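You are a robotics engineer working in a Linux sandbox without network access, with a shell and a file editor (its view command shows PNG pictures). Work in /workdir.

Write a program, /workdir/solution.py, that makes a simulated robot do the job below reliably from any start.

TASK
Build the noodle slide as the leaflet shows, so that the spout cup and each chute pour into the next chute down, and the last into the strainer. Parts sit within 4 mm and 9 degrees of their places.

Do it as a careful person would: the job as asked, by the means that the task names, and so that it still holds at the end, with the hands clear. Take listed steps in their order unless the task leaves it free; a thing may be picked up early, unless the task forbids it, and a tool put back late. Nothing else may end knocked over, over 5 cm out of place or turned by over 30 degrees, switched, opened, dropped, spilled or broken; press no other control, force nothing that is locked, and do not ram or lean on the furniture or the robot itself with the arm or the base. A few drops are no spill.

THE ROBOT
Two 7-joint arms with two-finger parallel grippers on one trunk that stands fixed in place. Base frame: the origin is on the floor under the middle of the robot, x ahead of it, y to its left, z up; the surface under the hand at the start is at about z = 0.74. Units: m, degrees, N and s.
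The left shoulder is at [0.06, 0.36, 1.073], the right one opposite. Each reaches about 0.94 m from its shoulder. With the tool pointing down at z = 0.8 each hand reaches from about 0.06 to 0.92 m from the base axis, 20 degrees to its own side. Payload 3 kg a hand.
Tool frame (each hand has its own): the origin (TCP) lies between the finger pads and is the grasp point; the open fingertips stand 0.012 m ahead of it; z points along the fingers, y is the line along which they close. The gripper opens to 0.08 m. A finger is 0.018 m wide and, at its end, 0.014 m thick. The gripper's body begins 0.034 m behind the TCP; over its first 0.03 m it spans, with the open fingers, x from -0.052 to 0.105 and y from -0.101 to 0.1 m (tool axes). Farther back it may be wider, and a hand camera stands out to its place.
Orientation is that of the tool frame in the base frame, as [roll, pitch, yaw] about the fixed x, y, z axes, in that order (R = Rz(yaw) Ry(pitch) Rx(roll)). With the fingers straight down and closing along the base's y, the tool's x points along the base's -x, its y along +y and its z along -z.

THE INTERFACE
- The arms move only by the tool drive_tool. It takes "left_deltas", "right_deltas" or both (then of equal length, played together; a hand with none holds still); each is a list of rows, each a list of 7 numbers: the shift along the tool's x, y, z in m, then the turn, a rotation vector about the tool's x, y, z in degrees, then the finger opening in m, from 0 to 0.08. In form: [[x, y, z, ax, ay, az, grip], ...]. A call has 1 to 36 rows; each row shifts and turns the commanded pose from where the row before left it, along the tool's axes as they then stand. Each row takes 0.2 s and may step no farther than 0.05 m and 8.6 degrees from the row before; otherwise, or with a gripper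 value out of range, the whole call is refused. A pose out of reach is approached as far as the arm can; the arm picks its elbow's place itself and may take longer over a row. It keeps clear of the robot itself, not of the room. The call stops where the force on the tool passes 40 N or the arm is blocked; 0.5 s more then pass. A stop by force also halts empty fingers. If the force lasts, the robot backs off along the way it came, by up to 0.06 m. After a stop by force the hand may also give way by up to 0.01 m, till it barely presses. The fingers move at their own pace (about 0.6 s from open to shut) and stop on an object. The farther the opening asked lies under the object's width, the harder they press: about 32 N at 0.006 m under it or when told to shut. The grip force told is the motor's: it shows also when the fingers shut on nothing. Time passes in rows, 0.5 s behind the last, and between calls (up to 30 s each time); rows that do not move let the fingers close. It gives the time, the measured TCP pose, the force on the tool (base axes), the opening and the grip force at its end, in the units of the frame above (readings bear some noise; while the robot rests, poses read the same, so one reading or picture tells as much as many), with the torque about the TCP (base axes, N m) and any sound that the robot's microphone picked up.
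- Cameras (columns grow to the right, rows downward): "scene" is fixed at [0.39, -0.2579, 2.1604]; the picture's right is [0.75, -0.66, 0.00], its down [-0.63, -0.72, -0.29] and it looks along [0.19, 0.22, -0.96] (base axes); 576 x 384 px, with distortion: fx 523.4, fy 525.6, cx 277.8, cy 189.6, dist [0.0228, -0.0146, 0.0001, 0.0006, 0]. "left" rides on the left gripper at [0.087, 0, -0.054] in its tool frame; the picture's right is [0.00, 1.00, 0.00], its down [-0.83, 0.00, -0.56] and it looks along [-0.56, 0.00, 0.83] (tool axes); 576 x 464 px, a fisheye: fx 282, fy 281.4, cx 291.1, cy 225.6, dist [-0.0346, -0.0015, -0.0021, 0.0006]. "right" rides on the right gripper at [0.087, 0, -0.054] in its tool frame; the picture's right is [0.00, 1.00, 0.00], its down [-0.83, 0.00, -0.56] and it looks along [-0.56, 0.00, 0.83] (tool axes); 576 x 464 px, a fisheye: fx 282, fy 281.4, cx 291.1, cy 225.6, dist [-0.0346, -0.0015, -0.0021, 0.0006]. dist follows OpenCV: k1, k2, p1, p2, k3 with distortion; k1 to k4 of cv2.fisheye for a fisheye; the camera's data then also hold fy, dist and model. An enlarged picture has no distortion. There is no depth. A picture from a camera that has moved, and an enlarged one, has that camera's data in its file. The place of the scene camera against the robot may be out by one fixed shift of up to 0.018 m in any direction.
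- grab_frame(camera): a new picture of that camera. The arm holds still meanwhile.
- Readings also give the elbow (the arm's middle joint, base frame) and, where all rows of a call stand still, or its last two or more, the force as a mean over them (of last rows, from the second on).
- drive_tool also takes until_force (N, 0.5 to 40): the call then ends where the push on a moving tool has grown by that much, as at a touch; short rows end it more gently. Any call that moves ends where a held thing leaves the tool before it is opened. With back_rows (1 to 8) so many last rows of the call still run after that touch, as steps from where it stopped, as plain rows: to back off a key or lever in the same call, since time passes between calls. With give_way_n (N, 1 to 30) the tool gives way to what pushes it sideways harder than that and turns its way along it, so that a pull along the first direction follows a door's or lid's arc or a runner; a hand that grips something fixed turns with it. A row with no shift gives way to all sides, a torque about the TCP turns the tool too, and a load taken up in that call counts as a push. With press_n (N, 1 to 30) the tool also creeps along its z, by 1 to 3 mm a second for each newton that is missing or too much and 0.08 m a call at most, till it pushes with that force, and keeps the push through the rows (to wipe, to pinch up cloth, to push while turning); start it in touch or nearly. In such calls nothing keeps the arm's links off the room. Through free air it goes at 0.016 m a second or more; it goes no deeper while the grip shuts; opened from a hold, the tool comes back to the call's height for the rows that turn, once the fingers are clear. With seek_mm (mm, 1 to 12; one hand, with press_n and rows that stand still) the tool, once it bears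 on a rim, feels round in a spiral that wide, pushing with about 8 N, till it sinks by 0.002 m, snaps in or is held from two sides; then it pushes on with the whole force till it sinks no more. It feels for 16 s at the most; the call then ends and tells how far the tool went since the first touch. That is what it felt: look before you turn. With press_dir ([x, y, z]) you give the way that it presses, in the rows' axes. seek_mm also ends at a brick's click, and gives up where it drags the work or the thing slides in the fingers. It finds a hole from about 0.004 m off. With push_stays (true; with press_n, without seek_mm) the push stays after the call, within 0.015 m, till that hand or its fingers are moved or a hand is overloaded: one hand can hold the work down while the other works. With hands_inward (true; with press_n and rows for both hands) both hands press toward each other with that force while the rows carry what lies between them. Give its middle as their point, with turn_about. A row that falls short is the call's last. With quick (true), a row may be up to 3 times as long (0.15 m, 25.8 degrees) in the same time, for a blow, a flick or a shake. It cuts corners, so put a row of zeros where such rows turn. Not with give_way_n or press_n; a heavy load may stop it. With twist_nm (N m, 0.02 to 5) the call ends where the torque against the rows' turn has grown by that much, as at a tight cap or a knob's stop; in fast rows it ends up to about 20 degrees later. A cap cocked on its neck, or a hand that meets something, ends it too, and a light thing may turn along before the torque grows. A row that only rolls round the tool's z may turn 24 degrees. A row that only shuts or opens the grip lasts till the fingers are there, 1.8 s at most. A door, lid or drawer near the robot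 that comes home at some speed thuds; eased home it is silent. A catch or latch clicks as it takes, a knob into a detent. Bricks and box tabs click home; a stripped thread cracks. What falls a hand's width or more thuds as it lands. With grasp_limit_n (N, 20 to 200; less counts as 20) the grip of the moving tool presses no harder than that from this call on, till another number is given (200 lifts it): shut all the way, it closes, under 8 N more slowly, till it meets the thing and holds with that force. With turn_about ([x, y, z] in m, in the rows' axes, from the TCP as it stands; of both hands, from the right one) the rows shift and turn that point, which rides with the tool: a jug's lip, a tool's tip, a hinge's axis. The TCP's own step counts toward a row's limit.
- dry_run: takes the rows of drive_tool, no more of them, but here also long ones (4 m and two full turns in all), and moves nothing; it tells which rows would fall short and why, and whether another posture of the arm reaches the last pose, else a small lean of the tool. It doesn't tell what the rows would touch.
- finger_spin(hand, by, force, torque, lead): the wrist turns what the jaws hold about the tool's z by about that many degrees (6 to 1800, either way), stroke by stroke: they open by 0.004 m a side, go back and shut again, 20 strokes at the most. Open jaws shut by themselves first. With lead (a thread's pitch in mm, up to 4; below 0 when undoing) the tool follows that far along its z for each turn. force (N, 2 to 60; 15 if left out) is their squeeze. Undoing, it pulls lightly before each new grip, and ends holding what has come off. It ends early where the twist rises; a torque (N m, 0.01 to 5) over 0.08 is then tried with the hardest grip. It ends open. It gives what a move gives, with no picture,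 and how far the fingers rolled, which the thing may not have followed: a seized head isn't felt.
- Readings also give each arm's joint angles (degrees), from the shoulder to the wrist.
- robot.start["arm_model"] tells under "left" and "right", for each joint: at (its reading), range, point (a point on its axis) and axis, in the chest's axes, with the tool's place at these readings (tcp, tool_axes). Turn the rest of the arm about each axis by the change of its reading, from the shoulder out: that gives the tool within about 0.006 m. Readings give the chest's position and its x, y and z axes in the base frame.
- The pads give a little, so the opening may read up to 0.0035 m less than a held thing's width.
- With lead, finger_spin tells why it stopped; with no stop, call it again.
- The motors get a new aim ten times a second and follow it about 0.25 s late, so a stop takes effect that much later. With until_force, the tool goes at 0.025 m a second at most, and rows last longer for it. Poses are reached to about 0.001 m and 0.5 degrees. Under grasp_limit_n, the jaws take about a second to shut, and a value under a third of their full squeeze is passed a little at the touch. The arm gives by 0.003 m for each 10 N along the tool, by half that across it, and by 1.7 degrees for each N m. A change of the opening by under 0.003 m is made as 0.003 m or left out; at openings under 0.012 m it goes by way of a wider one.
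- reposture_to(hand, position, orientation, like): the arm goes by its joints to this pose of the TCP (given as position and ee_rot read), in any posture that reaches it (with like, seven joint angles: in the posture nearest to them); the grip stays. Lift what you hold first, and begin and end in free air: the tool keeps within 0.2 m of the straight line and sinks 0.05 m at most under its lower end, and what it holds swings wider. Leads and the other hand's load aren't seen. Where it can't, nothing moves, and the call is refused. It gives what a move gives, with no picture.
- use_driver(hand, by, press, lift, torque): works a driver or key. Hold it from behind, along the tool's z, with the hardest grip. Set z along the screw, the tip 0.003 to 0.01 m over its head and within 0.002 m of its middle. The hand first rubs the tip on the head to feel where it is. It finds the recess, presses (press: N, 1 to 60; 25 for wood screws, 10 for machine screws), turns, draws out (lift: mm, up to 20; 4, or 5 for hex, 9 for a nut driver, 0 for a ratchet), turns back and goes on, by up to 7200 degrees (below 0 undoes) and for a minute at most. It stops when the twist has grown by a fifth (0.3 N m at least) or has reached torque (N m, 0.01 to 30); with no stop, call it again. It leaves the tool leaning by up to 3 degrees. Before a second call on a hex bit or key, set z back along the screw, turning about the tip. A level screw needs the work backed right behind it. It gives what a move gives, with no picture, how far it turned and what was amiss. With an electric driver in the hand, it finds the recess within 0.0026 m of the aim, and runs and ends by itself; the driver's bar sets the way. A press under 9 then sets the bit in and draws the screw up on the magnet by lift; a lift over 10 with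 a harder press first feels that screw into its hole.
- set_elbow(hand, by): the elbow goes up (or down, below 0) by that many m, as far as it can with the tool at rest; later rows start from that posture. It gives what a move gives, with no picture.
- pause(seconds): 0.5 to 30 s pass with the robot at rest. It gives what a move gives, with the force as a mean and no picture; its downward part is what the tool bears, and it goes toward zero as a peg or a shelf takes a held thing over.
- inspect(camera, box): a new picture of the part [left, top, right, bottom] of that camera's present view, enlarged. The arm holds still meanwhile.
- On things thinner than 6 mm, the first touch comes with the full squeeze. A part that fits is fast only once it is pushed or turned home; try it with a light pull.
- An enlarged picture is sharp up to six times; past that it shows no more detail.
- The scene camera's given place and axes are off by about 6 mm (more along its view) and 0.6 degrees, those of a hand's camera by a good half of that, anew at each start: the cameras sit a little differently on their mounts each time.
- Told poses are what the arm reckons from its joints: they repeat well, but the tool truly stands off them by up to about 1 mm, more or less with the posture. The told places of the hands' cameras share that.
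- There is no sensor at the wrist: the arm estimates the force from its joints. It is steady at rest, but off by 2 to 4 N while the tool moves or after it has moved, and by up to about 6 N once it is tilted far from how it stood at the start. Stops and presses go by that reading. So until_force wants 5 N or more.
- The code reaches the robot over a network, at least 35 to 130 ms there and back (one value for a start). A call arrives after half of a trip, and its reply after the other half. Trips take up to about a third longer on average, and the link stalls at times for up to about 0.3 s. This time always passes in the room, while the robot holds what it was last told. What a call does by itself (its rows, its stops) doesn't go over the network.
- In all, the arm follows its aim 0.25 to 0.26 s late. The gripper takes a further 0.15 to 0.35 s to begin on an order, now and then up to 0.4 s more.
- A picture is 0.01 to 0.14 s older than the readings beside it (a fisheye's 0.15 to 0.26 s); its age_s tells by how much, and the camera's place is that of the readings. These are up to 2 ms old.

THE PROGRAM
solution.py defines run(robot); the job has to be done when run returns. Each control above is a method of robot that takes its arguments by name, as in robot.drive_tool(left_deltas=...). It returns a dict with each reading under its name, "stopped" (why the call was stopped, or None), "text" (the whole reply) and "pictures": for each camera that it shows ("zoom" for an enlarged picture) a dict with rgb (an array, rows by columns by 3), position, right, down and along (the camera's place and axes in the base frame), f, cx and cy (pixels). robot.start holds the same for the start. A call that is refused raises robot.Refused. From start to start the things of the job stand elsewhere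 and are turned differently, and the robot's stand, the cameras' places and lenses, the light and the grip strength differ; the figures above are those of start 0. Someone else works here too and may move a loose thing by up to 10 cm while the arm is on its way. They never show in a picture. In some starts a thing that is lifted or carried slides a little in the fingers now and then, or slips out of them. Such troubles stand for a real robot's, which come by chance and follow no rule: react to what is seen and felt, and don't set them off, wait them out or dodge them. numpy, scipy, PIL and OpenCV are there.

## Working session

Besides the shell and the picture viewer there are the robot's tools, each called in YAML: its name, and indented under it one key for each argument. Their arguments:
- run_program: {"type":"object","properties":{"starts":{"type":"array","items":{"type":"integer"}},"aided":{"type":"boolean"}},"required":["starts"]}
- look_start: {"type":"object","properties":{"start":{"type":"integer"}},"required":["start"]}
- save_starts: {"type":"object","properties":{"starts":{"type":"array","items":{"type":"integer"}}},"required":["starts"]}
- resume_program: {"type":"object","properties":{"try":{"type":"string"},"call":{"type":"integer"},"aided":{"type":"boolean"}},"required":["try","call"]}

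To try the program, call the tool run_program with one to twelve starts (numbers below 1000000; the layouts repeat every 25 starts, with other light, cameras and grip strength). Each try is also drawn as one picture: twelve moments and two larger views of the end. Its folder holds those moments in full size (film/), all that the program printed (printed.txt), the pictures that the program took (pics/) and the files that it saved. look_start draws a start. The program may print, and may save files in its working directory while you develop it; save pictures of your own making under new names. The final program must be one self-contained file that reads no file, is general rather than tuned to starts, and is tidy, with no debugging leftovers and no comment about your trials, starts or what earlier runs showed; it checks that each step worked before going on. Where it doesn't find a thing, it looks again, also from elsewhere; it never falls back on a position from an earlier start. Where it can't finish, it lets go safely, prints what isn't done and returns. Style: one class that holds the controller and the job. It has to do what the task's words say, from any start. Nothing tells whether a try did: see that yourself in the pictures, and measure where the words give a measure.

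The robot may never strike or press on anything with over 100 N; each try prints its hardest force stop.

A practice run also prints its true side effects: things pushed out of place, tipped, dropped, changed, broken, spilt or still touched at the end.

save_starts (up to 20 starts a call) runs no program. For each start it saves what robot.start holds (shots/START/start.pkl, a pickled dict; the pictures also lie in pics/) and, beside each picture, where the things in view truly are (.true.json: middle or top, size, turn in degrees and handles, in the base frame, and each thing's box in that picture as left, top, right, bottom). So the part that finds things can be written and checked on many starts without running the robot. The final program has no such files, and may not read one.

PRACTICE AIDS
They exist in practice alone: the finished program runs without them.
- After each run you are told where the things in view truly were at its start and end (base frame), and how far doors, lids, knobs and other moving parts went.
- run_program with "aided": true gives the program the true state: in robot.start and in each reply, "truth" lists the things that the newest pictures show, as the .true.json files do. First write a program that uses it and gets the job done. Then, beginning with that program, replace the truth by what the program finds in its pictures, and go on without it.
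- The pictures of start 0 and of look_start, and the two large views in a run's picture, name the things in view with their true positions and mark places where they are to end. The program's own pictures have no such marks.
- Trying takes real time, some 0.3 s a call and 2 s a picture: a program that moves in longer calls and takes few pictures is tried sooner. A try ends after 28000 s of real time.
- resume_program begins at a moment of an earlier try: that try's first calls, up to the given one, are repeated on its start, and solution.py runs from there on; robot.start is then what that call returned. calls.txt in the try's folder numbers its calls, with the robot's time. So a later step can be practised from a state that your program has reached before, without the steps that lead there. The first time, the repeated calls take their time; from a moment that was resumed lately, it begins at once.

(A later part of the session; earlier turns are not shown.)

run_program:
  starts: [403,406,410,411,412,417,418,421]
  aided: true

```text
start 403: the program ran to its end; ended at 447 s after 203 calls; force stops 0; side effects: none; picture: runs/051_start403/film.png
truly, at the start (base frame, m): noodle basin middle [0.827, -0.001, 0.756], turned -10.0 degrees; shortest pillar middle [0.789, 0.465, 0.769], turned 0.0 degrees; short pillar middle [0.733, 0.465, 0.793], turned 0.0 degrees; tall pillar middle [0.677, 0.465, 0.818], turned 0.0 degrees; tallest pillar middle [0.621, 0.465, 0.836], turned 0.0 degrees; bamboo chute middle [0.703, 0.244, 0.77], turned 0.0 degrees; bamboo chute middle [0.703, 0.32, 0.77], turned 0.0 degrees; bamboo chute middle [0.703, 0.396, 0.77], turned 0.0 degrees; spout cup middle [0.853, -0.244, 0.775], turned 54.0 degrees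; spout cup lid middle [0.736, -0.323, 0.756], turned 177.0 degrees; water pump middle [0.811, -0.351, 0.771], turned 150.0 degrees; noodle strainer middle [0.745, -0.246, 0.764], turned 79.0 degrees; relish dish middle [0.654, -0.237, 0.757], turned 122.0 degrees; relish dish middle [0.655, -0.313, 0.757], turned 107.0 degrees; cream tray middle [0.705, 0.35, 0.747], turned 0.0 degrees; blue tray middle [0.744, -0.268, 0.747], turned -93.0 degrees
truly, at the end (base frame, m): noodle basin middle [0.739, 0.042, 0.756], turned 22.0 degrees; shortest pillar middle [0.802, -0.013, 0.777], turned -68.0 degrees; short pillar middle [0.819, 0.083, 0.801], turned -158.0 degrees; tall pillar middle [0.718, 0.105, 0.826], turned 22.0 degrees; tallest pillar middle [0.616, 0.064, 0.844], turned 22.0 degrees; bamboo chute middle [0.803, -0.012, 0.813], turned -159.0 degrees; bamboo chute middle [0.818, 0.085, 0.862], turned -68.0 degrees; bamboo chute middle [0.717, 0.105, 0.911], turned 22.0 degrees; spout cup middle [0.628, 0.069, 0.953], turned 24.0 degrees; spout cup lid middle [0.616, 0.064, 0.989], turned -173.0 degrees; water pump middle [0.635, 0.004, 0.779], turned -158.0 degrees; noodle strainer middle [0.709, -0.038, 0.766], turned 104.0 degrees; relish dish middle [0.7, 0.039, 0.777], turned 176.0 degrees; relish dish middle [0.765, 0.048, 0.777], turned -6.0 degrees; cream tray middle [0.705, 0.35, 0.747], turned 0.0 degrees; blue tray middle [0.744, -0.268, 0.747], turned -93.0 degrees
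The noodle slide is built.
VERDICT ok

start 406: the program ran to its end; ended at 491 s after 206 calls; force stops 0; side effects: none; picture: runs/051_start406/film.png
truly, at the start (base frame, m): noodle basin middle [0.791, -0.022, 0.756], turned -167.0 degrees; shortest pillar middle [0.793, 0.407, 0.769], turned 0.0 degrees; short pillar middle [0.737, 0.407, 0.793], turned 0.0 degrees; tall pillar middle [0.681, 0.407, 0.818], turned 0.0 degrees; tallest pillar middle [0.625, 0.407, 0.836], turned 0.0 degrees; bamboo chute middle [0.708, 0.186, 0.77], turned 0.0 degrees; bamboo chute middle [0.707, 0.262, 0.77], turned 0.0 degrees; bamboo chute middle [0.707, 0.338, 0.77], turned 0.0 degrees; spout cup middle [0.934, -0.348, 0.771], turned 84.0 degrees; spout cup lid middle [0.73, -0.44, 0.756], turned -179.0 degrees; water pump middle [0.939, -0.443, 0.768], turned 55.0 degrees; noodle strainer middle [0.762, -0.36, 0.764], turned -98.0 degrees; relish dish middle [0.646, -0.307, 0.757], turned 10.0 degrees; relish dish middle [0.607, -0.447, 0.757], turned -59.0 degrees; cream tray middle [0.709, 0.292, 0.747], turned 0.0 degrees; blue tray middle [0.734, -0.385, 0.747], turned -89.0 degrees
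truly, at the end (base frame, m): noodle basin middle [0.685, -0.07, 0.756], turned 104.0 degrees; shortest pillar middle [0.748, -0.015, 0.777], turned -166.0 degrees; short pillar middle [0.654, 0.016, 0.801], turned -166.0 degrees; tall pillar middle [0.62, -0.081, 0.826], turned -166.0 degrees; tallest pillar middle [0.647, -0.188, 0.844], turned 104.0 degrees; bamboo chute middle [0.747, -0.013, 0.813], turned -76.0 degrees; bamboo chute middle [0.653, 0.015, 0.862], turned 14.0 degrees; bamboo chute middle [0.62, -0.083, 0.911], turned 104.0 degrees; spout cup middle [0.644, -0.175, 0.953], turned 103.0 degrees; spout cup lid middle [0.648, -0.188, 0.989], turned -80.0 degrees; water pump middle [0.708, -0.177, 0.779], turned 103.0 degrees; noodle strainer middle [0.761, -0.11, 0.766], turned -148.0 degrees; relish dish middle [0.682, -0.109, 0.777], turned -20.0 degrees; relish dish middle [0.682, -0.045, 0.777], turned 33.0 degrees; cream tray middle [0.709, 0.292, 0.747], turned 0.0 degrees; blue tray middle [0.734, -0.385, 0.747], turned -89.0 degrees
Trouble: the basin didn't slide along.
Trouble: the tallest pillar slipped out of the fingers.
The noodle slide is built.
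VERDICT ok

start 410: the program ran to its end; ended at 1462 s after 561 calls; force stops 0; side effects: none; picture: runs/051_start410/film.png
truly, at the start (base frame, m): noodle basin middle [0.796, -0.132, 0.756], turned 178.0 degrees; shortest pillar middle [0.789, 0.33, 0.769], turned 1.0 degrees; short pillar middle [0.733, 0.329, 0.793], turned 1.0 degrees; tall pillar middle [0.677, 0.328, 0.818], turned 1.0 degrees; tallest pillar middle [0.621, 0.328, 0.836], turned 1.0 degrees; bamboo chute middle [0.706, 0.108, 0.77], turned 1.0 degrees; bamboo chute middle [0.705, 0.184, 0.77], turned 1.0 degrees; bamboo chute middle [0.704, 0.26, 0.77], turned 1.0 degrees; spout cup middle [0.85, -0.424, 0.775], turned 142.0 degrees; spout cup lid middle [0.728, -0.463, 0.756], turned 164.0 degrees; water pump middle [0.934, -0.513, 0.768], turned -4.0 degrees; noodle strainer middle [0.729, -0.368, 0.764], turned -101.0 degrees; relish dish middle [0.618, -0.395, 0.757], turned -170.0 degrees; relish dish middle [0.657, -0.476, 0.757], turned 76.0 degrees; blue tray middle [0.748, -0.412, 0.747], turned -106.0 degrees; cream tray middle [0.706, 0.214, 0.747], turned 1.0 degrees
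truly, at the end (base frame, m): noodle basin middle [0.716, -0.107, 0.756], turned 177.0 degrees; shortest pillar middle [0.789, 0.33, 0.769], turned 1.0 degrees; short pillar middle [0.733, 0.329, 0.793], turned 1.0 degrees; tall pillar middle [0.677, 0.328, 0.818], turned 1.0 degrees; tallest pillar middle [0.621, 0.328, 0.836], turned 1.0 degrees; bamboo chute middle [0.706, 0.108, 0.77], turned 1.0 degrees; bamboo chute middle [0.705, 0.184, 0.77], turned 1.0 degrees; bamboo chute middle [0.704, 0.26, 0.77], turned 1.0 degrees; spout cup middle [0.823, -0.356, 0.775], turned 95.0 degrees; spout cup lid middle [0.728, -0.464, 0.756], turned 164.0 degrees; water pump middle [0.69, -0.335, 0.766], turned -55.0 degrees; noodle strainer middle [0.715, -0.38, 0.764], turned -161.0 degrees; relish dish middle [0.618, -0.399, 0.757], turned -172.0 degrees; relish dish middle [0.657, -0.476, 0.757], turned 76.0 degrees; cream tray middle [0.706, 0.214, 0.747], turned 1.0 degrees; blue tray middle [0.747, -0.412, 0.747], turned -105.0 degrees
Trouble: the basin isn't where it was.
Trouble: the pump slipped out of the fingers.
Trouble: the strainer isn't where it was.
Trouble: the strainer isn't to be seen.
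Not done: pump, strainer, dish, dish, shortest pillar, chute, short pillar, chute, tall pillar, chute, tallest pillar, spout cup, lid
VERDICT ['pump 258mm 38/90', 'strainer 340mm 0/0', 'dish 310mm 0/0']

start 411: the program ran to its end; ended at 495 s after 229 calls; force stops 0; side effects: none; picture: runs/051_start411/film.png
truly, at the start (base frame, m): noodle basin middle [0.785, -0.08, 0.756], turned -90.0 degrees; shortest pillar middle [0.798, 0.36, 0.769], turned -3.0 degrees; short pillar middle [0.742, 0.363, 0.793], turned -3.0 degrees; tall pillar middle [0.686, 0.367, 0.818], turned -3.0 degrees; tallest pillar middle [0.63, 0.37, 0.836], turned -3.0 degrees; bamboo chute middle [0.665, 0.148, 0.77], turned -5.0 degrees; bamboo chute middle [0.704, 0.22, 0.77], turned -3.0 degrees; bamboo chute middle [0.708, 0.296, 0.77], turned -3.0 degrees; spout cup middle [0.933, -0.296, 0.771], turned 64.0 degrees; spout cup lid middle [0.74, -0.425, 0.756], turned -180.0 degrees; water pump middle [0.923, -0.463, 0.768], turned 128.0 degrees; noodle strainer middle [0.761, -0.313, 0.764], turned 35.0 degrees; relish dish middle [0.652, -0.356, 0.757], turned 52.0 degrees; relish dish middle [0.636, -0.453, 0.757], turned -117.0 degrees; cream tray middle [0.707, 0.25, 0.747], turned -3.0 degrees; blue tray middle [0.745, -0.37, 0.747], turned -90.0 degrees
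truly, at the end (base frame, m): noodle basin middle [0.68, -0.08, 0.756], turned -90.0 degrees; short pillar middle [0.688, -0.17, 0.801], turned 179.0 degrees; tall pillar middle [0.746, -0.085, 0.826], turned 179.0 degrees; tallest pillar middle [0.746, 0.025, 0.844], turned -89.0 degrees; bamboo chute middle [0.605, -0.119, 0.813], turned 90.0 degrees; bamboo chute middle [0.69, -0.169, 0.862], turned 180.0 degrees; bamboo chute middle [0.746, -0.083, 0.911], turned -90.0 degrees; spout cup middle [0.745, 0.013, 0.953], turned -91.0 degrees; spout cup lid middle [0.746, 0.025, 0.989], turned -112.0 degrees; water pump middle [0.684, 0.031, 0.779], turned 89.0 degrees; noodle strainer middle [0.617, -0.022, 0.766], turned -9.0 degrees; relish dish middle [0.693, -0.041, 0.777], turned -35.0 degrees; relish dish middle [0.676, -0.106, 0.777], turned 15.0 degrees; cream tray middle [0.707, 0.25, 0.747], turned -3.0 degrees; blue tray middle [0.745, -0.37, 0.747], turned -90.0 degrees; yellow t-shirt middle [0.936, -0.608, 0.772], its own corners (two of the hem, then the upper outer ends) [[0.929, -0.529, 0.741], [0.938, -0.601, 0.741], [0.836, -0.657, 0.741], [1.011, -0.553, 0.741]], the middle of its top edge [0.911, -0.692, 0.745], 20% lying open
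The noodle slide is built.
VERDICT ok

start 412: the program ran to its end; ended at 464 s after 213 calls; force stops 0; side effects: none; picture: runs/051_start412/film.png
truly, at the start (base frame, m): noodle basin middle [0.752, 0.082, 0.756], turned -94.0 degrees; shortest pillar middle [0.728, 0.536, 0.769], turned 3.0 degrees; short pillar middle [0.672, 0.533, 0.793], turned 3.0 degrees; tall pillar middle [0.616, 0.53, 0.818], turned 3.0 degrees; tallest pillar middle [0.56, 0.526, 0.836], turned 3.0 degrees; bamboo chute middle [0.655, 0.311, 0.77], turned 3.0 degrees; bamboo chute middle [0.651, 0.387, 0.77], turned 3.0 degrees; bamboo chute middle [0.646, 0.462, 0.77], turned 3.0 degrees; spout cup middle [0.804, -0.179, 0.775], turned 58.0 degrees; spout cup lid middle [0.699, -0.293, 0.756], turned -176.0 degrees; water pump middle [0.796, -0.275, 0.771], turned 85.0 degrees; noodle strainer middle [0.675, -0.16, 0.764], turned -12.0 degrees; relish dish middle [0.597, -0.2, 0.757], turned -176.0 degrees; relish dish middle [0.602, -0.311, 0.757], turned -139.0 degrees; blue tray middle [0.7, -0.238, 0.747], turned -86.0 degrees; cream tray middle [0.651, 0.417, 0.747], turned 3.0 degrees
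truly, at the end (base frame, m): noodle basin middle [0.636, 0.042, 0.756], turned -94.0 degrees; short pillar middle [0.637, -0.048, 0.801], turned -93.0 degrees; tall pillar middle [0.701, 0.032, 0.826], turned -94.0 degrees; tallest pillar middle [0.709, 0.143, 0.844], turned -4.0 degrees; bamboo chute middle [0.558, 0.008, 0.813], turned 86.0 degrees; bamboo chute middle [0.639, -0.048, 0.862], turned 176.0 degrees; bamboo chute middle [0.701, 0.034, 0.911], turned -94.0 degrees; spout cup middle [0.709, 0.13, 0.953], turned -93.0 degrees; spout cup lid middle [0.71, 0.143, 0.989], turned -27.0 degrees; water pump middle [0.647, 0.152, 0.779], turned -6.0 degrees; noodle strainer middle [0.576, 0.105, 0.766], turned -92.0 degrees; relish dish middle [0.65, 0.08, 0.777], turned -146.0 degrees; relish dish middle [0.63, 0.017, 0.777], turned 154.0 degrees; cream tray middle [0.651, 0.417, 0.747], turned 3.0 degrees; blue tray middle [0.7, -0.238, 0.747], turned -86.0 degrees; yellow t-shirt middle [0.886, -0.458, 0.772], its own corners (two of the hem, then the upper outer ends) [[0.879, -0.379, 0.741], [0.888, -0.451, 0.741], [0.786, -0.507, 0.741], [0.961, -0.403, 0.741]], the middle of its top edge [0.861, -0.542, 0.745], 20% lying open
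Trouble: the dish isn't where it was.
The noodle slide is built.
VERDICT ok

start 417: the program ran to its end; ended at 424 s after 205 calls; force stops 0; side effects: none; picture: runs/051_start417/film.png
truly, at the start (base frame, m): noodle basin middle [0.778, 0.028, 0.756], turned -99.0 degrees; shortest pillar middle [0.745, 0.479, 0.769], turned -2.0 degrees; short pillar middle [0.689, 0.482, 0.793], turned -2.0 degrees; tall pillar middle [0.633, 0.484, 0.818], turned -2.0 degrees; tallest pillar middle [0.577, 0.487, 0.836], turned -2.0 degrees; bamboo chute middle [0.612, 0.273, 0.77], turned -1.0 degrees; bamboo chute middle [0.653, 0.338, 0.77], turned -2.0 degrees; bamboo chute middle [0.623, 0.413, 0.77], turned -10.0 degrees; spout cup middle [0.889, -0.229, 0.771], turned -90.0 degrees; spout cup lid middle [0.687, -0.329, 0.756], turned 179.0 degrees; water pump middle [0.805, -0.353, 0.771], turned -122.0 degrees; noodle strainer middle [0.727, -0.202, 0.764], turned 64.0 degrees; relish dish middle [0.581, -0.191, 0.757], turned -61.0 degrees; relish dish middle [0.592, -0.317, 0.757], turned 179.0 degrees; blue tray middle [0.693, -0.274, 0.747], turned -91.0 degrees; cream tray middle [0.656, 0.368, 0.747], turned -2.0 degrees
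truly, at the end (base frame, m): noodle basin middle [0.651, 0.028, 0.756], turned -98.0 degrees; shortest pillar middle [0.571, 0.001, 0.777], turned -98.0 degrees; short pillar middle [0.646, -0.063, 0.801], turned -98.0 degrees; tall pillar middle [0.716, 0.013, 0.826], turned -98.0 degrees; tallest pillar middle [0.731, 0.122, 0.844], turned -9.0 degrees; bamboo chute middle [0.57, 0.0, 0.813], turned 82.0 degrees; bamboo chute middle [0.647, -0.063, 0.862], turned 171.0 degrees; bamboo chute middle [0.716, 0.014, 0.911], turned -99.0 degrees; spout cup middle [0.73, 0.11, 0.953], turned -98.0 degrees; spout cup lid middle [0.731, 0.123, 0.989], turned -6.0 degrees; water pump middle [0.671, 0.136, 0.779], turned 168.0 degrees; noodle strainer middle [0.596, 0.094, 0.766], turned 54.0 degrees; relish dish middle [0.668, 0.063, 0.777], turned -153.0 degrees; relish dish middle [0.642, 0.002, 0.777], turned 160.0 degrees; blue tray middle [0.693, -0.274, 0.747], turned -91.0 degrees; cream tray middle [0.656, 0.368, 0.747], turned -2.0 degrees
Trouble: the grip has to be planned anew.
The noodle slide is built.
VERDICT ok

start 418: the program ran to its end; ended at 664 s after 289 calls; force stops 0; side effects: none; picture: runs/051_start418/film.png
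truly, at the start (base frame, m): noodle basin middle [0.805, 0.025, 0.756], turned 167.0 degrees; shortest pillar middle [0.784, 0.456, 0.769], turned -1.0 degrees; short pillar middle [0.728, 0.457, 0.793], turned -1.0 degrees; tall pillar middle [0.672, 0.458, 0.818], turned -1.0 degrees; tallest pillar middle [0.616, 0.459, 0.836], turned -1.0 degrees; bamboo chute middle [0.694, 0.237, 0.77], turned -1.0 degrees; bamboo chute middle [0.695, 0.313, 0.77], turned -1.0 degrees; bamboo chute middle [0.697, 0.389, 0.77], turned -1.0 degrees; spout cup middle [0.94, -0.25, 0.771], turned 113.0 degrees; spout cup lid middle [0.762, -0.376, 0.756], turned 30.0 degrees; water pump middle [0.814, -0.267, 0.771], turned 70.0 degrees; noodle strainer middle [0.74, -0.275, 0.764], turned 180.0 degrees; relish dish middle [0.62, -0.246, 0.757], turned -58.0 degrees; relish dish middle [0.664, -0.394, 0.757], turned 49.0 degrees; cream tray middle [0.698, 0.343, 0.747], turned -1.0 degrees; blue tray middle [0.745, -0.32, 0.747], turned -90.0 degrees
truly, at the end (base frame, m): noodle basin middle [0.698, -0.02, 0.756], turned 107.0 degrees; shortest pillar middle [0.759, 0.037, 0.777], turned -163.0 degrees; short pillar middle [0.664, 0.064, 0.801], turned -163.0 degrees; tall pillar middle [0.633, -0.034, 0.826], turned 16.0 degrees; tallest pillar middle [0.665, -0.14, 0.844], turned -74.0 degrees; bamboo chute middle [0.758, 0.039, 0.813], turned -73.0 degrees; bamboo chute middle [0.663, 0.063, 0.862], turned 17.0 degrees; bamboo chute middle [0.634, -0.036, 0.911], turned 107.0 degrees; spout cup middle [0.661, -0.127, 0.953], turned 107.0 degrees; spout cup lid middle [0.664, -0.139, 0.989], turned -64.0 degrees; water pump middle [0.725, -0.127, 0.779], turned 14.0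 degrees; noodle strainer middle [0.776, -0.057, 0.766], turned 48.0 degrees; relish dish middle [0.697, -0.061, 0.777], turned -84.0 degrees; relish dish middle [0.694, 0.007, 0.777], turned -121.0 degrees; cream tray middle [0.698, 0.343, 0.747], turned -1.0 degrees; blue tray middle [0.745, -0.321, 0.747], turned -90.0 degrees
Trouble: the tall pillar didn't sink into its place.
The noodle slide is built.
VERDICT ok

start 421: the program ran to its end; ended at 482 s after 230 calls; force stops 0; side effects: none; picture: runs/051_start421/film.png
truly, at the start (base frame, m): noodle basin middle [0.805, 0.024, 0.756], turned -92.0 degrees; shortest pillar middle [0.789, 0.465, 0.769], turned 0.0 degrees; short pillar middle [0.733, 0.465, 0.793], turned 0.0 degrees; tall pillar middle [0.677, 0.465, 0.818], turned 0.0 degrees; tallest pillar middle [0.621, 0.465, 0.836], turned 0.0 degrees; bamboo chute middle [0.703, 0.244, 0.77], turned 0.0 degrees; bamboo chute middle [0.659, 0.324, 0.77], turned 1.0 degrees; bamboo chute middle [0.683, 0.396, 0.77], turned -171.0 degrees; spout cup middle [0.911, -0.198, 0.771], turned 107.0 degrees; spout cup lid middle [0.74, -0.325, 0.756], turned 180.0 degrees; water pump middle [0.858, -0.352, 0.771], turned 137.0 degrees; noodle strainer middle [0.769, -0.242, 0.764], turned -121.0 degrees; relish dish middle [0.669, -0.183, 0.757], turned 109.0 degrees; relish dish middle [0.645, -0.315, 0.757], turned 180.0 degrees; blue tray middle [0.745, -0.27, 0.747], turned -90.0 degrees; cream tray middle [0.705, 0.35, 0.747], turned 0.0 degrees
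truly, at the end (base frame, m): noodle basin middle [0.691, 0.022, 0.756], turned -92.0 degrees; shortest pillar middle [0.615, -0.012, 0.777], turned -92.0 degrees; short pillar middle [0.696, -0.068, 0.801], turned 177.0 degrees; tall pillar middle [0.757, 0.015, 0.826], turned 178.0 degrees; tallest pillar middle [0.761, 0.125, 0.844], turned -2.0 degrees; bamboo chute middle [0.615, -0.014, 0.813], turned 88.0 degrees; bamboo chute middle [0.697, -0.068, 0.862], turned 178.0 degrees; bamboo chute middle [0.757, 0.017, 0.911], turned -92.0 degrees; spout cup middle [0.761, 0.113, 0.953], turned -91.0 degrees; spout cup lid middle [0.761, 0.126, 0.989], turned 90.0 degrees; water pump middle [0.699, 0.132, 0.779], turned 175.0 degrees; noodle strainer middle [0.629, 0.082, 0.766], turned 135.0 degrees; relish dish middle [0.704, 0.06, 0.777], turned 151.0 degrees; relish dish middle [0.686, -0.003, 0.777], turned 114.0 degrees; cream tray middle [0.705, 0.35, 0.747], turned 0.0 degrees; blue tray middle [0.745, -0.27, 0.747], turned -90.0 degrees
Trouble: the way down has to be planned anew.
The noodle slide is built.
VERDICT ok
```

```bash
cd /workdir; cat lg.sh; ./lg.sh 051_start410 25 110 170
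```

```text
#!/bin/bash
# lg.sh run from to
awk -v a=$2 -v b=$3 '$1>=a && $1<=b' runs/$1*/log.txt | grep -v "find (" | sed 's/ sd \[[^]]*\]//; s/found \[[^]]*\] \[[^]]*\]//; s/stop: None \[\]//; s/cpu.*//; s/^ *\([0-9]*\) *[0-9.]* *[0-9]* /\1/; s/  */ /g; s/\[ /[/g; s/ \]/]/g; s/RuntimeError//; s/until_force/uf/; s/measure/m/' | cut -c1-${4:-190}
26 PIC 9 right
28 PIC 10 right
28 fit2 basin like 0.53 share 1.00 step [0. 0.4 1.4 -0. -0. 0.1] err [-0.3 0.4 0.2] yaw -0.3 lean 0.0/0
28 fit2 basin like 0.11 share 1.00 step [-0.1 -0.6 -0.1 0. 0. -0.2] err [14.9 -7.4 -0.3] yaw -175.6 lean 0.0/0
28 fit2 basin like 0.08 share 0.98 step [1.2 -0.7 -0.3 0. -0. 0.4] err [66.2 -11.7 -0.4] yaw 33.3 lean 0.0/0
28 look_for basin 
30 PIC 11 right
32 PIC 12 right
34 PIC 13 right
34 fit3 basin like 0.48 share 1.00 step [-0.2 0.5 0.5 -0. 0. 0.] err [-0.2 -0.1 0.5] yaw -0.3 lean 0.0/0
34 check_slide 
37 PIC 14 left
37 fit1 basin like 0.57 share 0.85 step [0.1 -0.9 -0.4 -0. 0. -0.] err [-0.2 0.8 -0.4] yaw -0.3 lean 0.1/0
37 exam basin like 0.57 share 0.85 step [0.1 -0.9 -0.4 -0. 0. -0.] err [-0.2 0.8 -0.4] yaw -0.3 lean 0.1/0
38 drive left 3 {'uf': 7} [705.8 -57.7 772.5] F [-1.6 -0.4 0.1] w 0.0221 N 0.1 
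40 !!MOVED noodle basin [-139. -40. 0.] to [0.716, -0.107, 0.756] yaw 177.0 177.0 tilt 0 foot 0.74 [('right', [0.6797, -0.5621, 1.1191]), ('left', [0.5678, -0.0991, 0.773
40 drive left 4 {'uf': 25} [567.8 -99.1 773.4] F [1.8 0.3 1.7] w 0.0029 N 30.8 
44 PIC 15 right
46 PIC 16 right
48 PIC 17 right
48 fit3 basin like 0.54 share 1.00 step [0.6 0.3 0.8 -0.1 0. 0.5] err [-0.3 -0.3 0.8] yaw 0.1 lean 0.1/0
48 check_slide 
48 slide_basin ('left', [0.7164109078172426, -0.10706566002906226, 0.74], np.float64(176.6945287624437), 'err [-0.3 -0.3 0.] yaw 0.1 lean 0.0/0') 
48 draw_basin_near 
48 plan None 
48 plan_clearing spout cup 
50 set_elbow {'hand': 'right', 'by': 0.1} None
51 PIC 18 right
51 fit1 spout cup like 0.65 share 1.00 step [0.7 1.6 -0.6 0. -0. -0.6] err [-1.5 -0.5 -0.6] yaw 0.2 lean 0.0/0
51 exam spout cup like 0.65 share 1.00 step [0.7 1.6 -0.6 0. -0. -0.6] err [-1.5 -0.5 -0.6] yaw 0.2 lean 0.0/0
52 drive right 5 {'uf': 7} [858.8 -431.4 802.4] F [0.1 -0.6 0.5] w 0.072 N 0.0 
54 fetch w 51.8 err [-0.8 0. -1.1] yaw 0.3 lean 0.0/0 
56 PIC 19 right
56 check_held err [-0.1 0.5 0.2] yaw 1.2 lean 0.3/0 
58 drive right 1 {'uf': 6} [823.3 -367.8 801.3] F [0. -2.2 0.4] w 0.0518 N 31.6 stop: force [] 
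58 lower twist 0 gap 0.2 err [-0.7 -0. -0.5] yaw 1.1 lean 0.1/0 
59 put_aside 
61 PIC 20 right
63 PIC 21 right
63 fit2 spout cup like 0.50 share 1.00 step [0.2 0.2 -0.9 -0. 0. 0.3] err [-0.6 0.5 -0.9] yaw 2.0 lean 0.0/0
63 fit2 spout cup like 0.50 share 1.00 step [-0.2 0.4 -0.9 -0. 0. -0.3] err [-0.5 0.5 -0.9] yaw 2.9 lean 0.0/0
63 fit2 spout cup like 0.50 share 1.00 step [-0.3 -0.1 -0.9 0. 0. 1.5] err [-0.7 0.5 -0.9] yaw 1.2 lean 0.0/0
63 fit2 spout cup like 0.14 share 1.00 step [-2. 0.9 0.6 0.7 2.9 -1.2] err [-1.2 18.2 7.2] yaw 26.4 lean 51.9/0
63 fit2 spout cup like 0.19 share 1.00 step [-2.6 8. -2. 9.6 -1. -12.] err [6. 10.4 10.5] yaw 32.2 lean 64.3/0
63 fit2 spout cup like 0.12 share 1.00 step [0.3 0.8 -1.2 0. 0.1 -1.8] err [-2.3 23.5 7.5] yaw 32.1 lean 60.6/0
63 fit2 spout cup like 0.25 share 1.00 step [0.2 -1.1 0.3 -0.7 -0.1 1.3] err [6.8 1.9 9.6] yaw -3.6 lean 64.8/0
63 fit2 spout cup like 0.25 share 1.00 step [-0.1 1.3 -0.3 2.1 -1.2 0.4] err [7.3 1.8 8.5] yaw -5.7 lean 63.3/0
63 fit2 spout cup like 0.23 share 1.00 step [-1.3 0.5 0.4 2.4 0.7 0.3] err [7.2 4.9 8.2] yaw -7.7 lean 59.7/0
63 fit2 spout cup like 0.27 share 0.99 step [0.1 0.7 -0.3 0.2 0.3 -1.3] err [11.1 -2.5 9.9] yaw -6.2 lean 56.9/0
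63 fit2 spout cup like 0.28 share 0.99 step [0.7 1.6 -0.9 1. -1.4 -1.6] err [11.5 -2.7 9.8] yaw -6.7 lean 57.4/0
63 fit2 spout cup like 0.27 share 1.00 step [0.4 0.5 0.7 0.4 -0.5 -1.4] err [9.6 -2.1 12.9] yaw -6.9 lean 57.0/0
63 fit2 spout cup like 0.10 share 0.98 step [2.1 -0.3 0. -0.9 -2.7 -0.9] err [28. 17.1 33.7] yaw -3.1 lean 99.7/0
63 fit2 spout cup like 0.11 share 1.00 step [3.2 1.9 -0.5 1.1 -0.9 1.] err [-6.9 9.1 40.9] yaw 175.5 lean 98.0/0
63 fit2 spout cup like 0.09 share 1.00 step [1.3 -1.1 0. -0. -1.2 -0.] err [11.7 24.5 22.9] yaw -49.8 lean 81.9/0
63 fit2 spout cup like 0.17 share 1.00 step [-0.6 2.4 0.8 3.7 0.3 -0.8] err [-2.7 0.6 23.4] yaw -19.2 lean 89.4/0
63 fit2 spout cup like 0.16 share 0.98 step [-1. -0.1 1. 1.3 0.7 0.5] err [-3.6 -0.4 25.2] yaw -16.3 lean 90.5/0
63 fit2 spout cup like 0.15 share 1.00 step [-0.4 1.4 0.6 0.6 0.8 -2.4] err [-5.7 4.1 31.2] yaw -19.5 lean 89.6/0
63 fit2 spout cup like 0.22 share 1.00 step [-1.5 -0.6 0.3 -0.8 0.3 0.] err [0.8 2.4 42.2] yaw -24.5 lean 107.4/0
63 fit2 spout cup like 0.21 share 0.98 step [0.2 -4.5 0. -0.9 0.9 3.6] err [16.4 10.7 36.8] yaw 12.5 lean 98.3/0
63 fit2 spout cup like 0.21 share 1.00 step [0.9 -1.1 -0.4 -1.5 -0.7 -1.1] err [10.3 -1.1 30.5] yaw 7.1 lean 89.1/0
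63 fit2 spout cup like 0.50 share 1.00 step [-0.5 0. -0.9 -0. 0. 0.8] err [-0.7 0.5 -0.9] yaw 1.9 lean 0.0/0
63 fit2 spout cup like 0.01 share 1.00 step [1.1 -6.4 -0.2 0. 0. 0.9] err [-9.6 24.3 -0.2] yaw -177.9 lean 0.0/0
63 fit2 spout cup like 0.50 share 1.00 step [0. 0.2 -0.9 -0. 0. 0.] err [-0.6 0.4 -0.9] yaw 2.5 lean 0.0/0
63 fit2 spout cup like 0.01 share 1.00 step [0.4 -6.5 -0.2 0. 0. 0.6] err [-10. 24.2 -0.2] yaw -177.0 lean 0.0/0
63 fit2 spout cup like 0.50 share 1.00 step [-0. -0. -0.8 0. 0. 0.5] err [-0.7 0.5 -0.8] yaw 1.8 lean 0.0/0
63 fit2 spout cup like 0.01 share 1.00 step [0.6 -6.5 -0.2 0. 0. 1.4] err [-9.9 24.3 -0.2] yaw -177.3 lean 0.0/0
63 look_for spout cup 
63 plan pump right final=False effort 15.6 tilt -40 open 62/44 along -4 
65 PIC 22 right
65 fit1 pump like 0.40 share 1.00 step [0.5 0. -0.1 0. 0. -0.] err [-0.1 0.4 -0.1] yaw 5.0 lean 0.0/0
65 exam pump like 0.40 share 1.00 step [0.5 0. -0.1 0. 0. -0.] err [-0.1 0.4 -0.1] yaw 5.0 lean 0.0/0
66 drive right 5 {'uf': 7} [929.7 -510.3 788.9] F [0.6 -0.2 1.] w 0.0628 N 0.0 
68 fetch w 44.0 err [-0.2 0. 0.1] yaw 5.1 lean 0.3/0 
68 plan pump right final=False effort 9.2 tilt -40 open 62/44 along -4 
71 PIC 23 right
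71 check_held err [-0.3 -0.7 0.1] yaw 5.4 lean 1.7/1 
73 drive right 1 {'uf': 6} [658.5 -330.7 793.3] F [-1.3 -0.6 0.] w 0.044 N 30.6 stop: force [] 
73 lower twist 0 gap 1.0 err [-1.5 0.1 -0.8] yaw 5.7 lean 0.1/1 
74 deliver ==== open 13 
77 PIC 24 right
79 PIC 25 right
79 fit2 pump like 0.54 share 1.00 step [0.2 -0.2 -0.5 -0. -0. 0.] err [-0.5 0.1 -0.5] yaw -25.2 lean 0.0/0
79 fit2 pump like 0.54 share 1.00 step [-0.1 0.1 -0.5 -0. -0. 0.] err [-0.5 0.1 -0.5] yaw -20.2 lean 0.0/0
79 fit2 pump like 0.54 share 1.00 step [-0.4 -0.5 -0.6 -0. -0. -0.] err [-0.5 0. -0.6] yaw -31.2 lean 0.0/0
79 fit2 pump like 0.18 share 1.00 step [0.4 0.3 -0.5 0.6 -0.4 0.1] err [-4.2 40.1 20.3] yaw -13.0 lean 83.3/0
79 fit2 pump like 0.17 share 1.00 step [0.2 0.6 -0.4 1. -1.5 0.1] err [-4. 40.1 19.] yaw 6.9 lean 82.4/0
79 fit2 pump like 0.14 share 0.98 step [1.1 -0.2 1.1 0.1 -0.8 0.3] err [19.1 -30.8 23.3] yaw -16.3 lean 82.2/0
79 fit2 pump like 0.53 share 1.00 step [-0.1 0. -0.6 -0. 0. 0.] err [-0.5 0. -0.6] yaw 5.7 lean 0.0/0
79 fit2 pump like 0.54 share 1.00 step [0.1 0.1 -0.6 0. -0. 0.] err [-0.5 0. -0.6] yaw 5.7 lean 0.0/0
79 fit2 pump like 0.54 share 1.00 step [-0. 0.1 -0.4 -0. -0. 0.] err [-0.5 0.2 -0.4] yaw -20.2 lean 0.0/0
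79 fit2 pump like 0.54 share 1.00 step [0. 0. -0.4 0. 0. 0.] err [-0.5 0.2 -0.4] yaw -20.2 lean 0.0/0
79 fit2 pump like 0.54 share 1.00 step [0.1 -0.1 -0.6 -0. -0. 0.] err [-0.5 0. -0.6] yaw -25.2 lean 0.0/0
79 fit2 pump like 0.53 share 1.00 step [-0. 0.1 -0.5 0. 0. 0.] err [-0.5 0.1 -0.5] yaw -25.2 lean 0.0/0
79 look_for pump 
79 plan pump right final=True effort 1.0 tilt 20 open 62/44 along 0 
81 set_elbow {'hand': 'right', 'by': 0.1} None
82 PIC 26 right
82 fit1 pump like 0.38 share 1.00 step [0.5 0.6 -0.3 0. 0.1 -0.] err [0.3 -0.2 -0.3] yaw 5.7 lean 0.0/0
82 exam pump like 0.38 share 1.00 step [0.5 0.6 -0.3 0. 0.1 -0.] err [0.3 -0.2 -0.3] yaw 5.7 lean 0.0/0
83 drive right 5 {'uf': 7} [657.6 -326.5 782.2] F [-0.7 -1.1 0.3] w 0.0629 N 0.0 
85 fetch w 45.4 err [-0.2 -1.4 49.] yaw 6.7 lean 0.1/7 
85 plan pump right final=True effort 0.5 tilt 20 open 62/44 along -0 
86 !!SLID water pump [48. -5.5 -7.8] tilt 89 z 0.735
86 !!MOVED noodle strainer [5. 0. 0.] to [0.734, -0.368, 0.764] yaw -101.0 -103.0 tilt 0 foot 0.744 [('right', [0.6606, -0.3232, 0.8327]), ('left', [0.6792, 0.3695, 1.120
86 drive right 21 {} [660.6 -323.2 832.7] F [-0.9 -0.8 1.3] w 0.0 N 11.3 stop: stopped in row 1 (right hand): the held thing left the tool; the commanded pose is now the 
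87 deliver RAISES ('the pump slipped out of the fingers')
89 PIC 27 right
91 PIC 28 right
91 fit2 pump like 0.01 share 1.00 step [-7.3 4.1 -0.1 0. -0. -0.] err [15.9 -2.8 8.9] yaw -2.9 lean 0.0/89
91 fit2 pump like 0.02 share 1.00 step [-0.9 0.3 0. -0. -0. -0.] err [-0.9 -2.1 9.] yaw -0.5 lean 0.0/89
91 fit2 pump like 0.02 share 1.00 step [-0.5 -0.3 0.2 0. -0. -0.] err [-1.7 6.2 9.2] yaw 1.6 lean 0.0/89
91 fit2 pump like 0.55 share 0.95 step [0.4 -0.9 -0.4 -1. 1. -0.] err [0.6 0.5 30.6] yaw 16.2 lean 90.4/89
91 fit2 pump like 0.52 share 0.93 step [-0.6 0. -0.4 0.2 2. 0.3] err [0.5 0.5 30.6] yaw -4.1 lean 90.3/89
91 fit2 pump like 0.55 share 0.92 step [-1.8 1. 0.1 2.3 1.4 0.1] err [0.6 0.5 30.5] yaw -2.8 lean 90.2/89
91 fit2 pump like 0.00 share 1.00 step [1.7 -2.3 -0.2 0. -0. 0.] err [-25.7 37.1 8.8] yaw 27.8 lean 0.0/89
91 fit2 pump like 0.00 share 1.00 step [-1.9 2.3 -0.3 -0. 0. -0.] err [-25.5 37. 8.7] yaw 27.8 lean 0.0/89
91 fit2 pump like 0.02 share 1.00 step [1.1 0.9 -0.2 0. -0. 0.] err [-0.5 -0.3 8.8] yaw -2.8 lean 0.0/89
91 fit2 pump like 0.02 share 1.00 step [-0.9 -0.9 -0.2 -0. 0. -0.] err [-0.4 -0.3 8.8] yaw -2.8 lean 0.0/89
91 fit2 pump like 0.02 share 1.00 step [-1.1 -0.7 -0.2 -0. 0. 0.] err [-0.3 -0.4 8.8] yaw 16.2 lean 0.0/89
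91 fit2 pump like 0.02 share 1.00 step [1.2 0.5 -0.2 0. -0. -0.] err [-0.4 -0.3 8.8] yaw 16.2 lean 0.0/89
91 look_for pump 
91 plan pump right final=False effort 10.2 tilt -90 open 62/44 along 0 
93 PIC 29 right
93 fit1 pump like 0.43 share 0.92 step [0.4 -0.3 -0. 0.3 -1.2 -0.9] err [0.2 0.6 30.2] yaw 11.0 lean 89.2/89
93 exam pump like 0.43 share 0.92 step [0.4 -0.3 -0. 0.3 -1.2 -0.9] err [0.2 0.6 30.2] yaw 11.0 lean 89.2/89
94 drive right 5 {'uf': 7} [684.9 -367.9 765.6] F [-1.3 -1.2 -0.3] w 0.0622 N 0.1 
95 !!MOVED water pump [0. 0. 6.] to [0.685, -0.363, 0.772] yaw -3.0 -4.0 tilt 89 foot 0.742 [('right', [0.6867, -0.3676, 0.771]), ('left', [0.6789, 0.3697, 1.1207])]
95 !!MOVED noodle strainer [-2. -2. 3.] to [0.732, -0.372, 0.767] yaw -104.0 -108.0 tilt 9 foot 0.741 [('right', [0.6867, -0.3676, 0.771]), ('left', [0.6789, 0.3697, 1.12
96 !!MOVED noodle strainer [-1. 0. 42.] to [0.731, -0.372, 0.809] yaw -108.0 -108.0 tilt 13 foot 0.781 [('right', [0.6862, -0.3677, 0.8152]), ('left', [0.6794, 0.3694, 1.
97 !!MOVED noodle strainer [0. 0. 7.] to [0.731, -0.372, 0.816] yaw -108.0 -108.0 tilt 12 foot 0.789 [('right', [0.6861, -0.3676, 0.8211]), ('left', [0.6793, 0.3695, 1.12
97 fetch w 47.3 err [1.7 0.4 23.3] yaw -33.3 lean 89.1/89 
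97 plan pump right final=False effort 7.6 tilt -90 open 62/44 along -5 
98 !!MOVED noodle strainer [124. -146. 0.] to [0.855, -0.518, 0.816] yaw -108.0 -128.0 tilt 12 foot 0.789 [('right', [0.814, -0.4991, 0.8214]), ('left', [0.6792, 0.3695, 
99 PIC 30 right
99 check_held err [1.3 2.4 26.5] yaw 5.4 lean 89.7/90 
99 deliver RAISES ("the strainer isn't where it was")
100 !!MOVED noodle strainer [-175. -87. 298.] to [0.68, -0.605, 1.114] yaw -128.0 167.0 tilt 13 foot 1.086 [('right', [0.6798, -0.5605, 1.1199]), ('left', [0.6792, 0.3695
102 PIC 31 left
104 PIC 32 left
104 fit2 strainer like 0.00 share 0.95 step [0.5 0.4 -0.4 -0. 0. 0.] err [-102.7 150.5 -346.4] yaw 0.0 lean 0.0/13
104 fit2 strainer like 0.00 share 1.00 step [0.3 0.3 -0.3 -0. 0. 0.] err [-163.6 152.9 -346.3] yaw 0.0 lean 0.0/13
104 fit2 strainer like 0.00 share 1.00 step [-0.2 0.2 -0.1 0. -0. -0.] err [-152. 135.4 -346.1] yaw 0.0 lean 0.0/13
104 fit2 strainer like 0.00 share 1.00 step [-1.5 -0.4 -0.7 -0.8 1.5 -0.1] err [-148.1 105.7 -325.9] yaw 0.0 lean 86.2/13
104 fit2 strainer like 0.00 share 1.00 step [1. 0.1 -0.9 -0.5 -1.8 -0.] err [-150.9 106.2 -327.4] yaw 0.0 lean 78.1/13
104 fit2 strainer like 0.00 share 1.00 step [-2.9 1.1 2. 0.2 7.4 0.1] err [-145.8 115.7 -318.4] yaw 0.0 lean 89.2/13
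104 fit2 strainer like 0.00 share 1.00 step [4.1 5.9 -0.5 0. -0. 0.] err [51.2 243.4 -342.5] yaw 0.0 lean 0.0/13
104 fit2 strainer like 0.00 share 1.00 step [-2.5 -3.5 -0.3 -0. 0. -0.] err [50. 240.8 -342.3] yaw 0.0 lean 0.0/13
104 fit2 strainer like 0.00 share 1.00 step [-0.2 -0.3 0.1 -0. 0. 0.] err [-146.2 115.6 -345.9] yaw 0.0 lean 0.0/13
104 fit2 strainer like 0.00 share 1.00 step [0.3 0.4 0. 0. -0. 0.] err [-146.3 115.7 -346.] yaw 0.0 lean 0.0/13
104 fit2 strainer like 0.00 share 0.95 step [0.3 0.5 -0.4 -0. 0. -0.] err [-102.4 151. -346.4] yaw 0.0 lean 0.0/13
104 fit2 strainer like 0.00 share 0.94 step [-0.3 -0.7 -0.5 0. -0. 0.] err [-102.4 151.2 -346.5] yaw 0.0 lean 0.0/13
106 PIC 33 left
108 PIC 34 left
108 fit3 strainer like 0.14 share 1.00 step [0.3 0.7 -0.6 -0. 0. -0.] err [314.9 19.4 -345.6] yaw 0.0 lean 0.0/14
108 fit3 strainer like 0.15 share 1.00 step [0.2 0.2 -0.2 0. 0. -0.] err [310.1 22.5 -345.2] yaw 0.0 lean 0.0/14
108 fit3 strainer like 0.13 share 0.68 step [0.2 -0.2 0.4 0. 0. -0.] err [156.6 -100.5 -344.6] yaw 0.0 lean 0.0/14
108 fit3 strainer like 0.24 share 1.00 step [0.5 0.2 0.2 0.1 -1. -0.1] err [302.4 17.2 -328.7] yaw 0.0 lean 84.8/14
108 fit3 strainer like 0.20 share 1.00 step [-0.4 -0.2 -0.5 1.1 0.8 0.1] err [301.4 30.5 -320.] yaw 0.0 lean 91.2/14
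108 fit3 strainer like 0.22 share 1.00 step [-2.2 0.4 0.6 0.3 4.5 0.3] err [303.4 27.6 -322.2] yaw 0.0 lean 89.4/14
108 fit3 strainer like 0.00 share 1.00 step [4.3 5.6 -0.5 0. -0. -0.] err [51.4 243.1 -341.5] yaw 0.0 lean 0.0/14
108 fit3 strainer like 0.00 share 1.00 step [-2.5 -2.7 -0.2 -0. 0. 0.] err [50.2 240. -341.2] yaw 0.0 lean 0.0/14
108 fit3 strainer like 0.15 share 1.00 step [0.1 0.1 -0.2 0. 0. -0.] err [310.3 22.6 -345.2] yaw 0.0 lean 0.0/14
108 fit3 strainer like 0.14 share 1.00 step [-0.2 -0.1 -0.1 -0. -0. -0.] err [310.3 22.6 -345.1] yaw 0.0 lean 0.0/14
108 fit3 strainer like 0.14 share 1.00 step [-0.2 -0.4 -0. -0. 0. -0.] err [302.7 17.6 -345.] yaw 0.0 lean 0.0/14
108 fit3 strainer like 0.14 share 1.00 step [0.2 0.4 -0. 0. -0. -0.] err [302.7 17.5 -345.] yaw 0.0 lean 0.0/14
110 PIC 35 left
```

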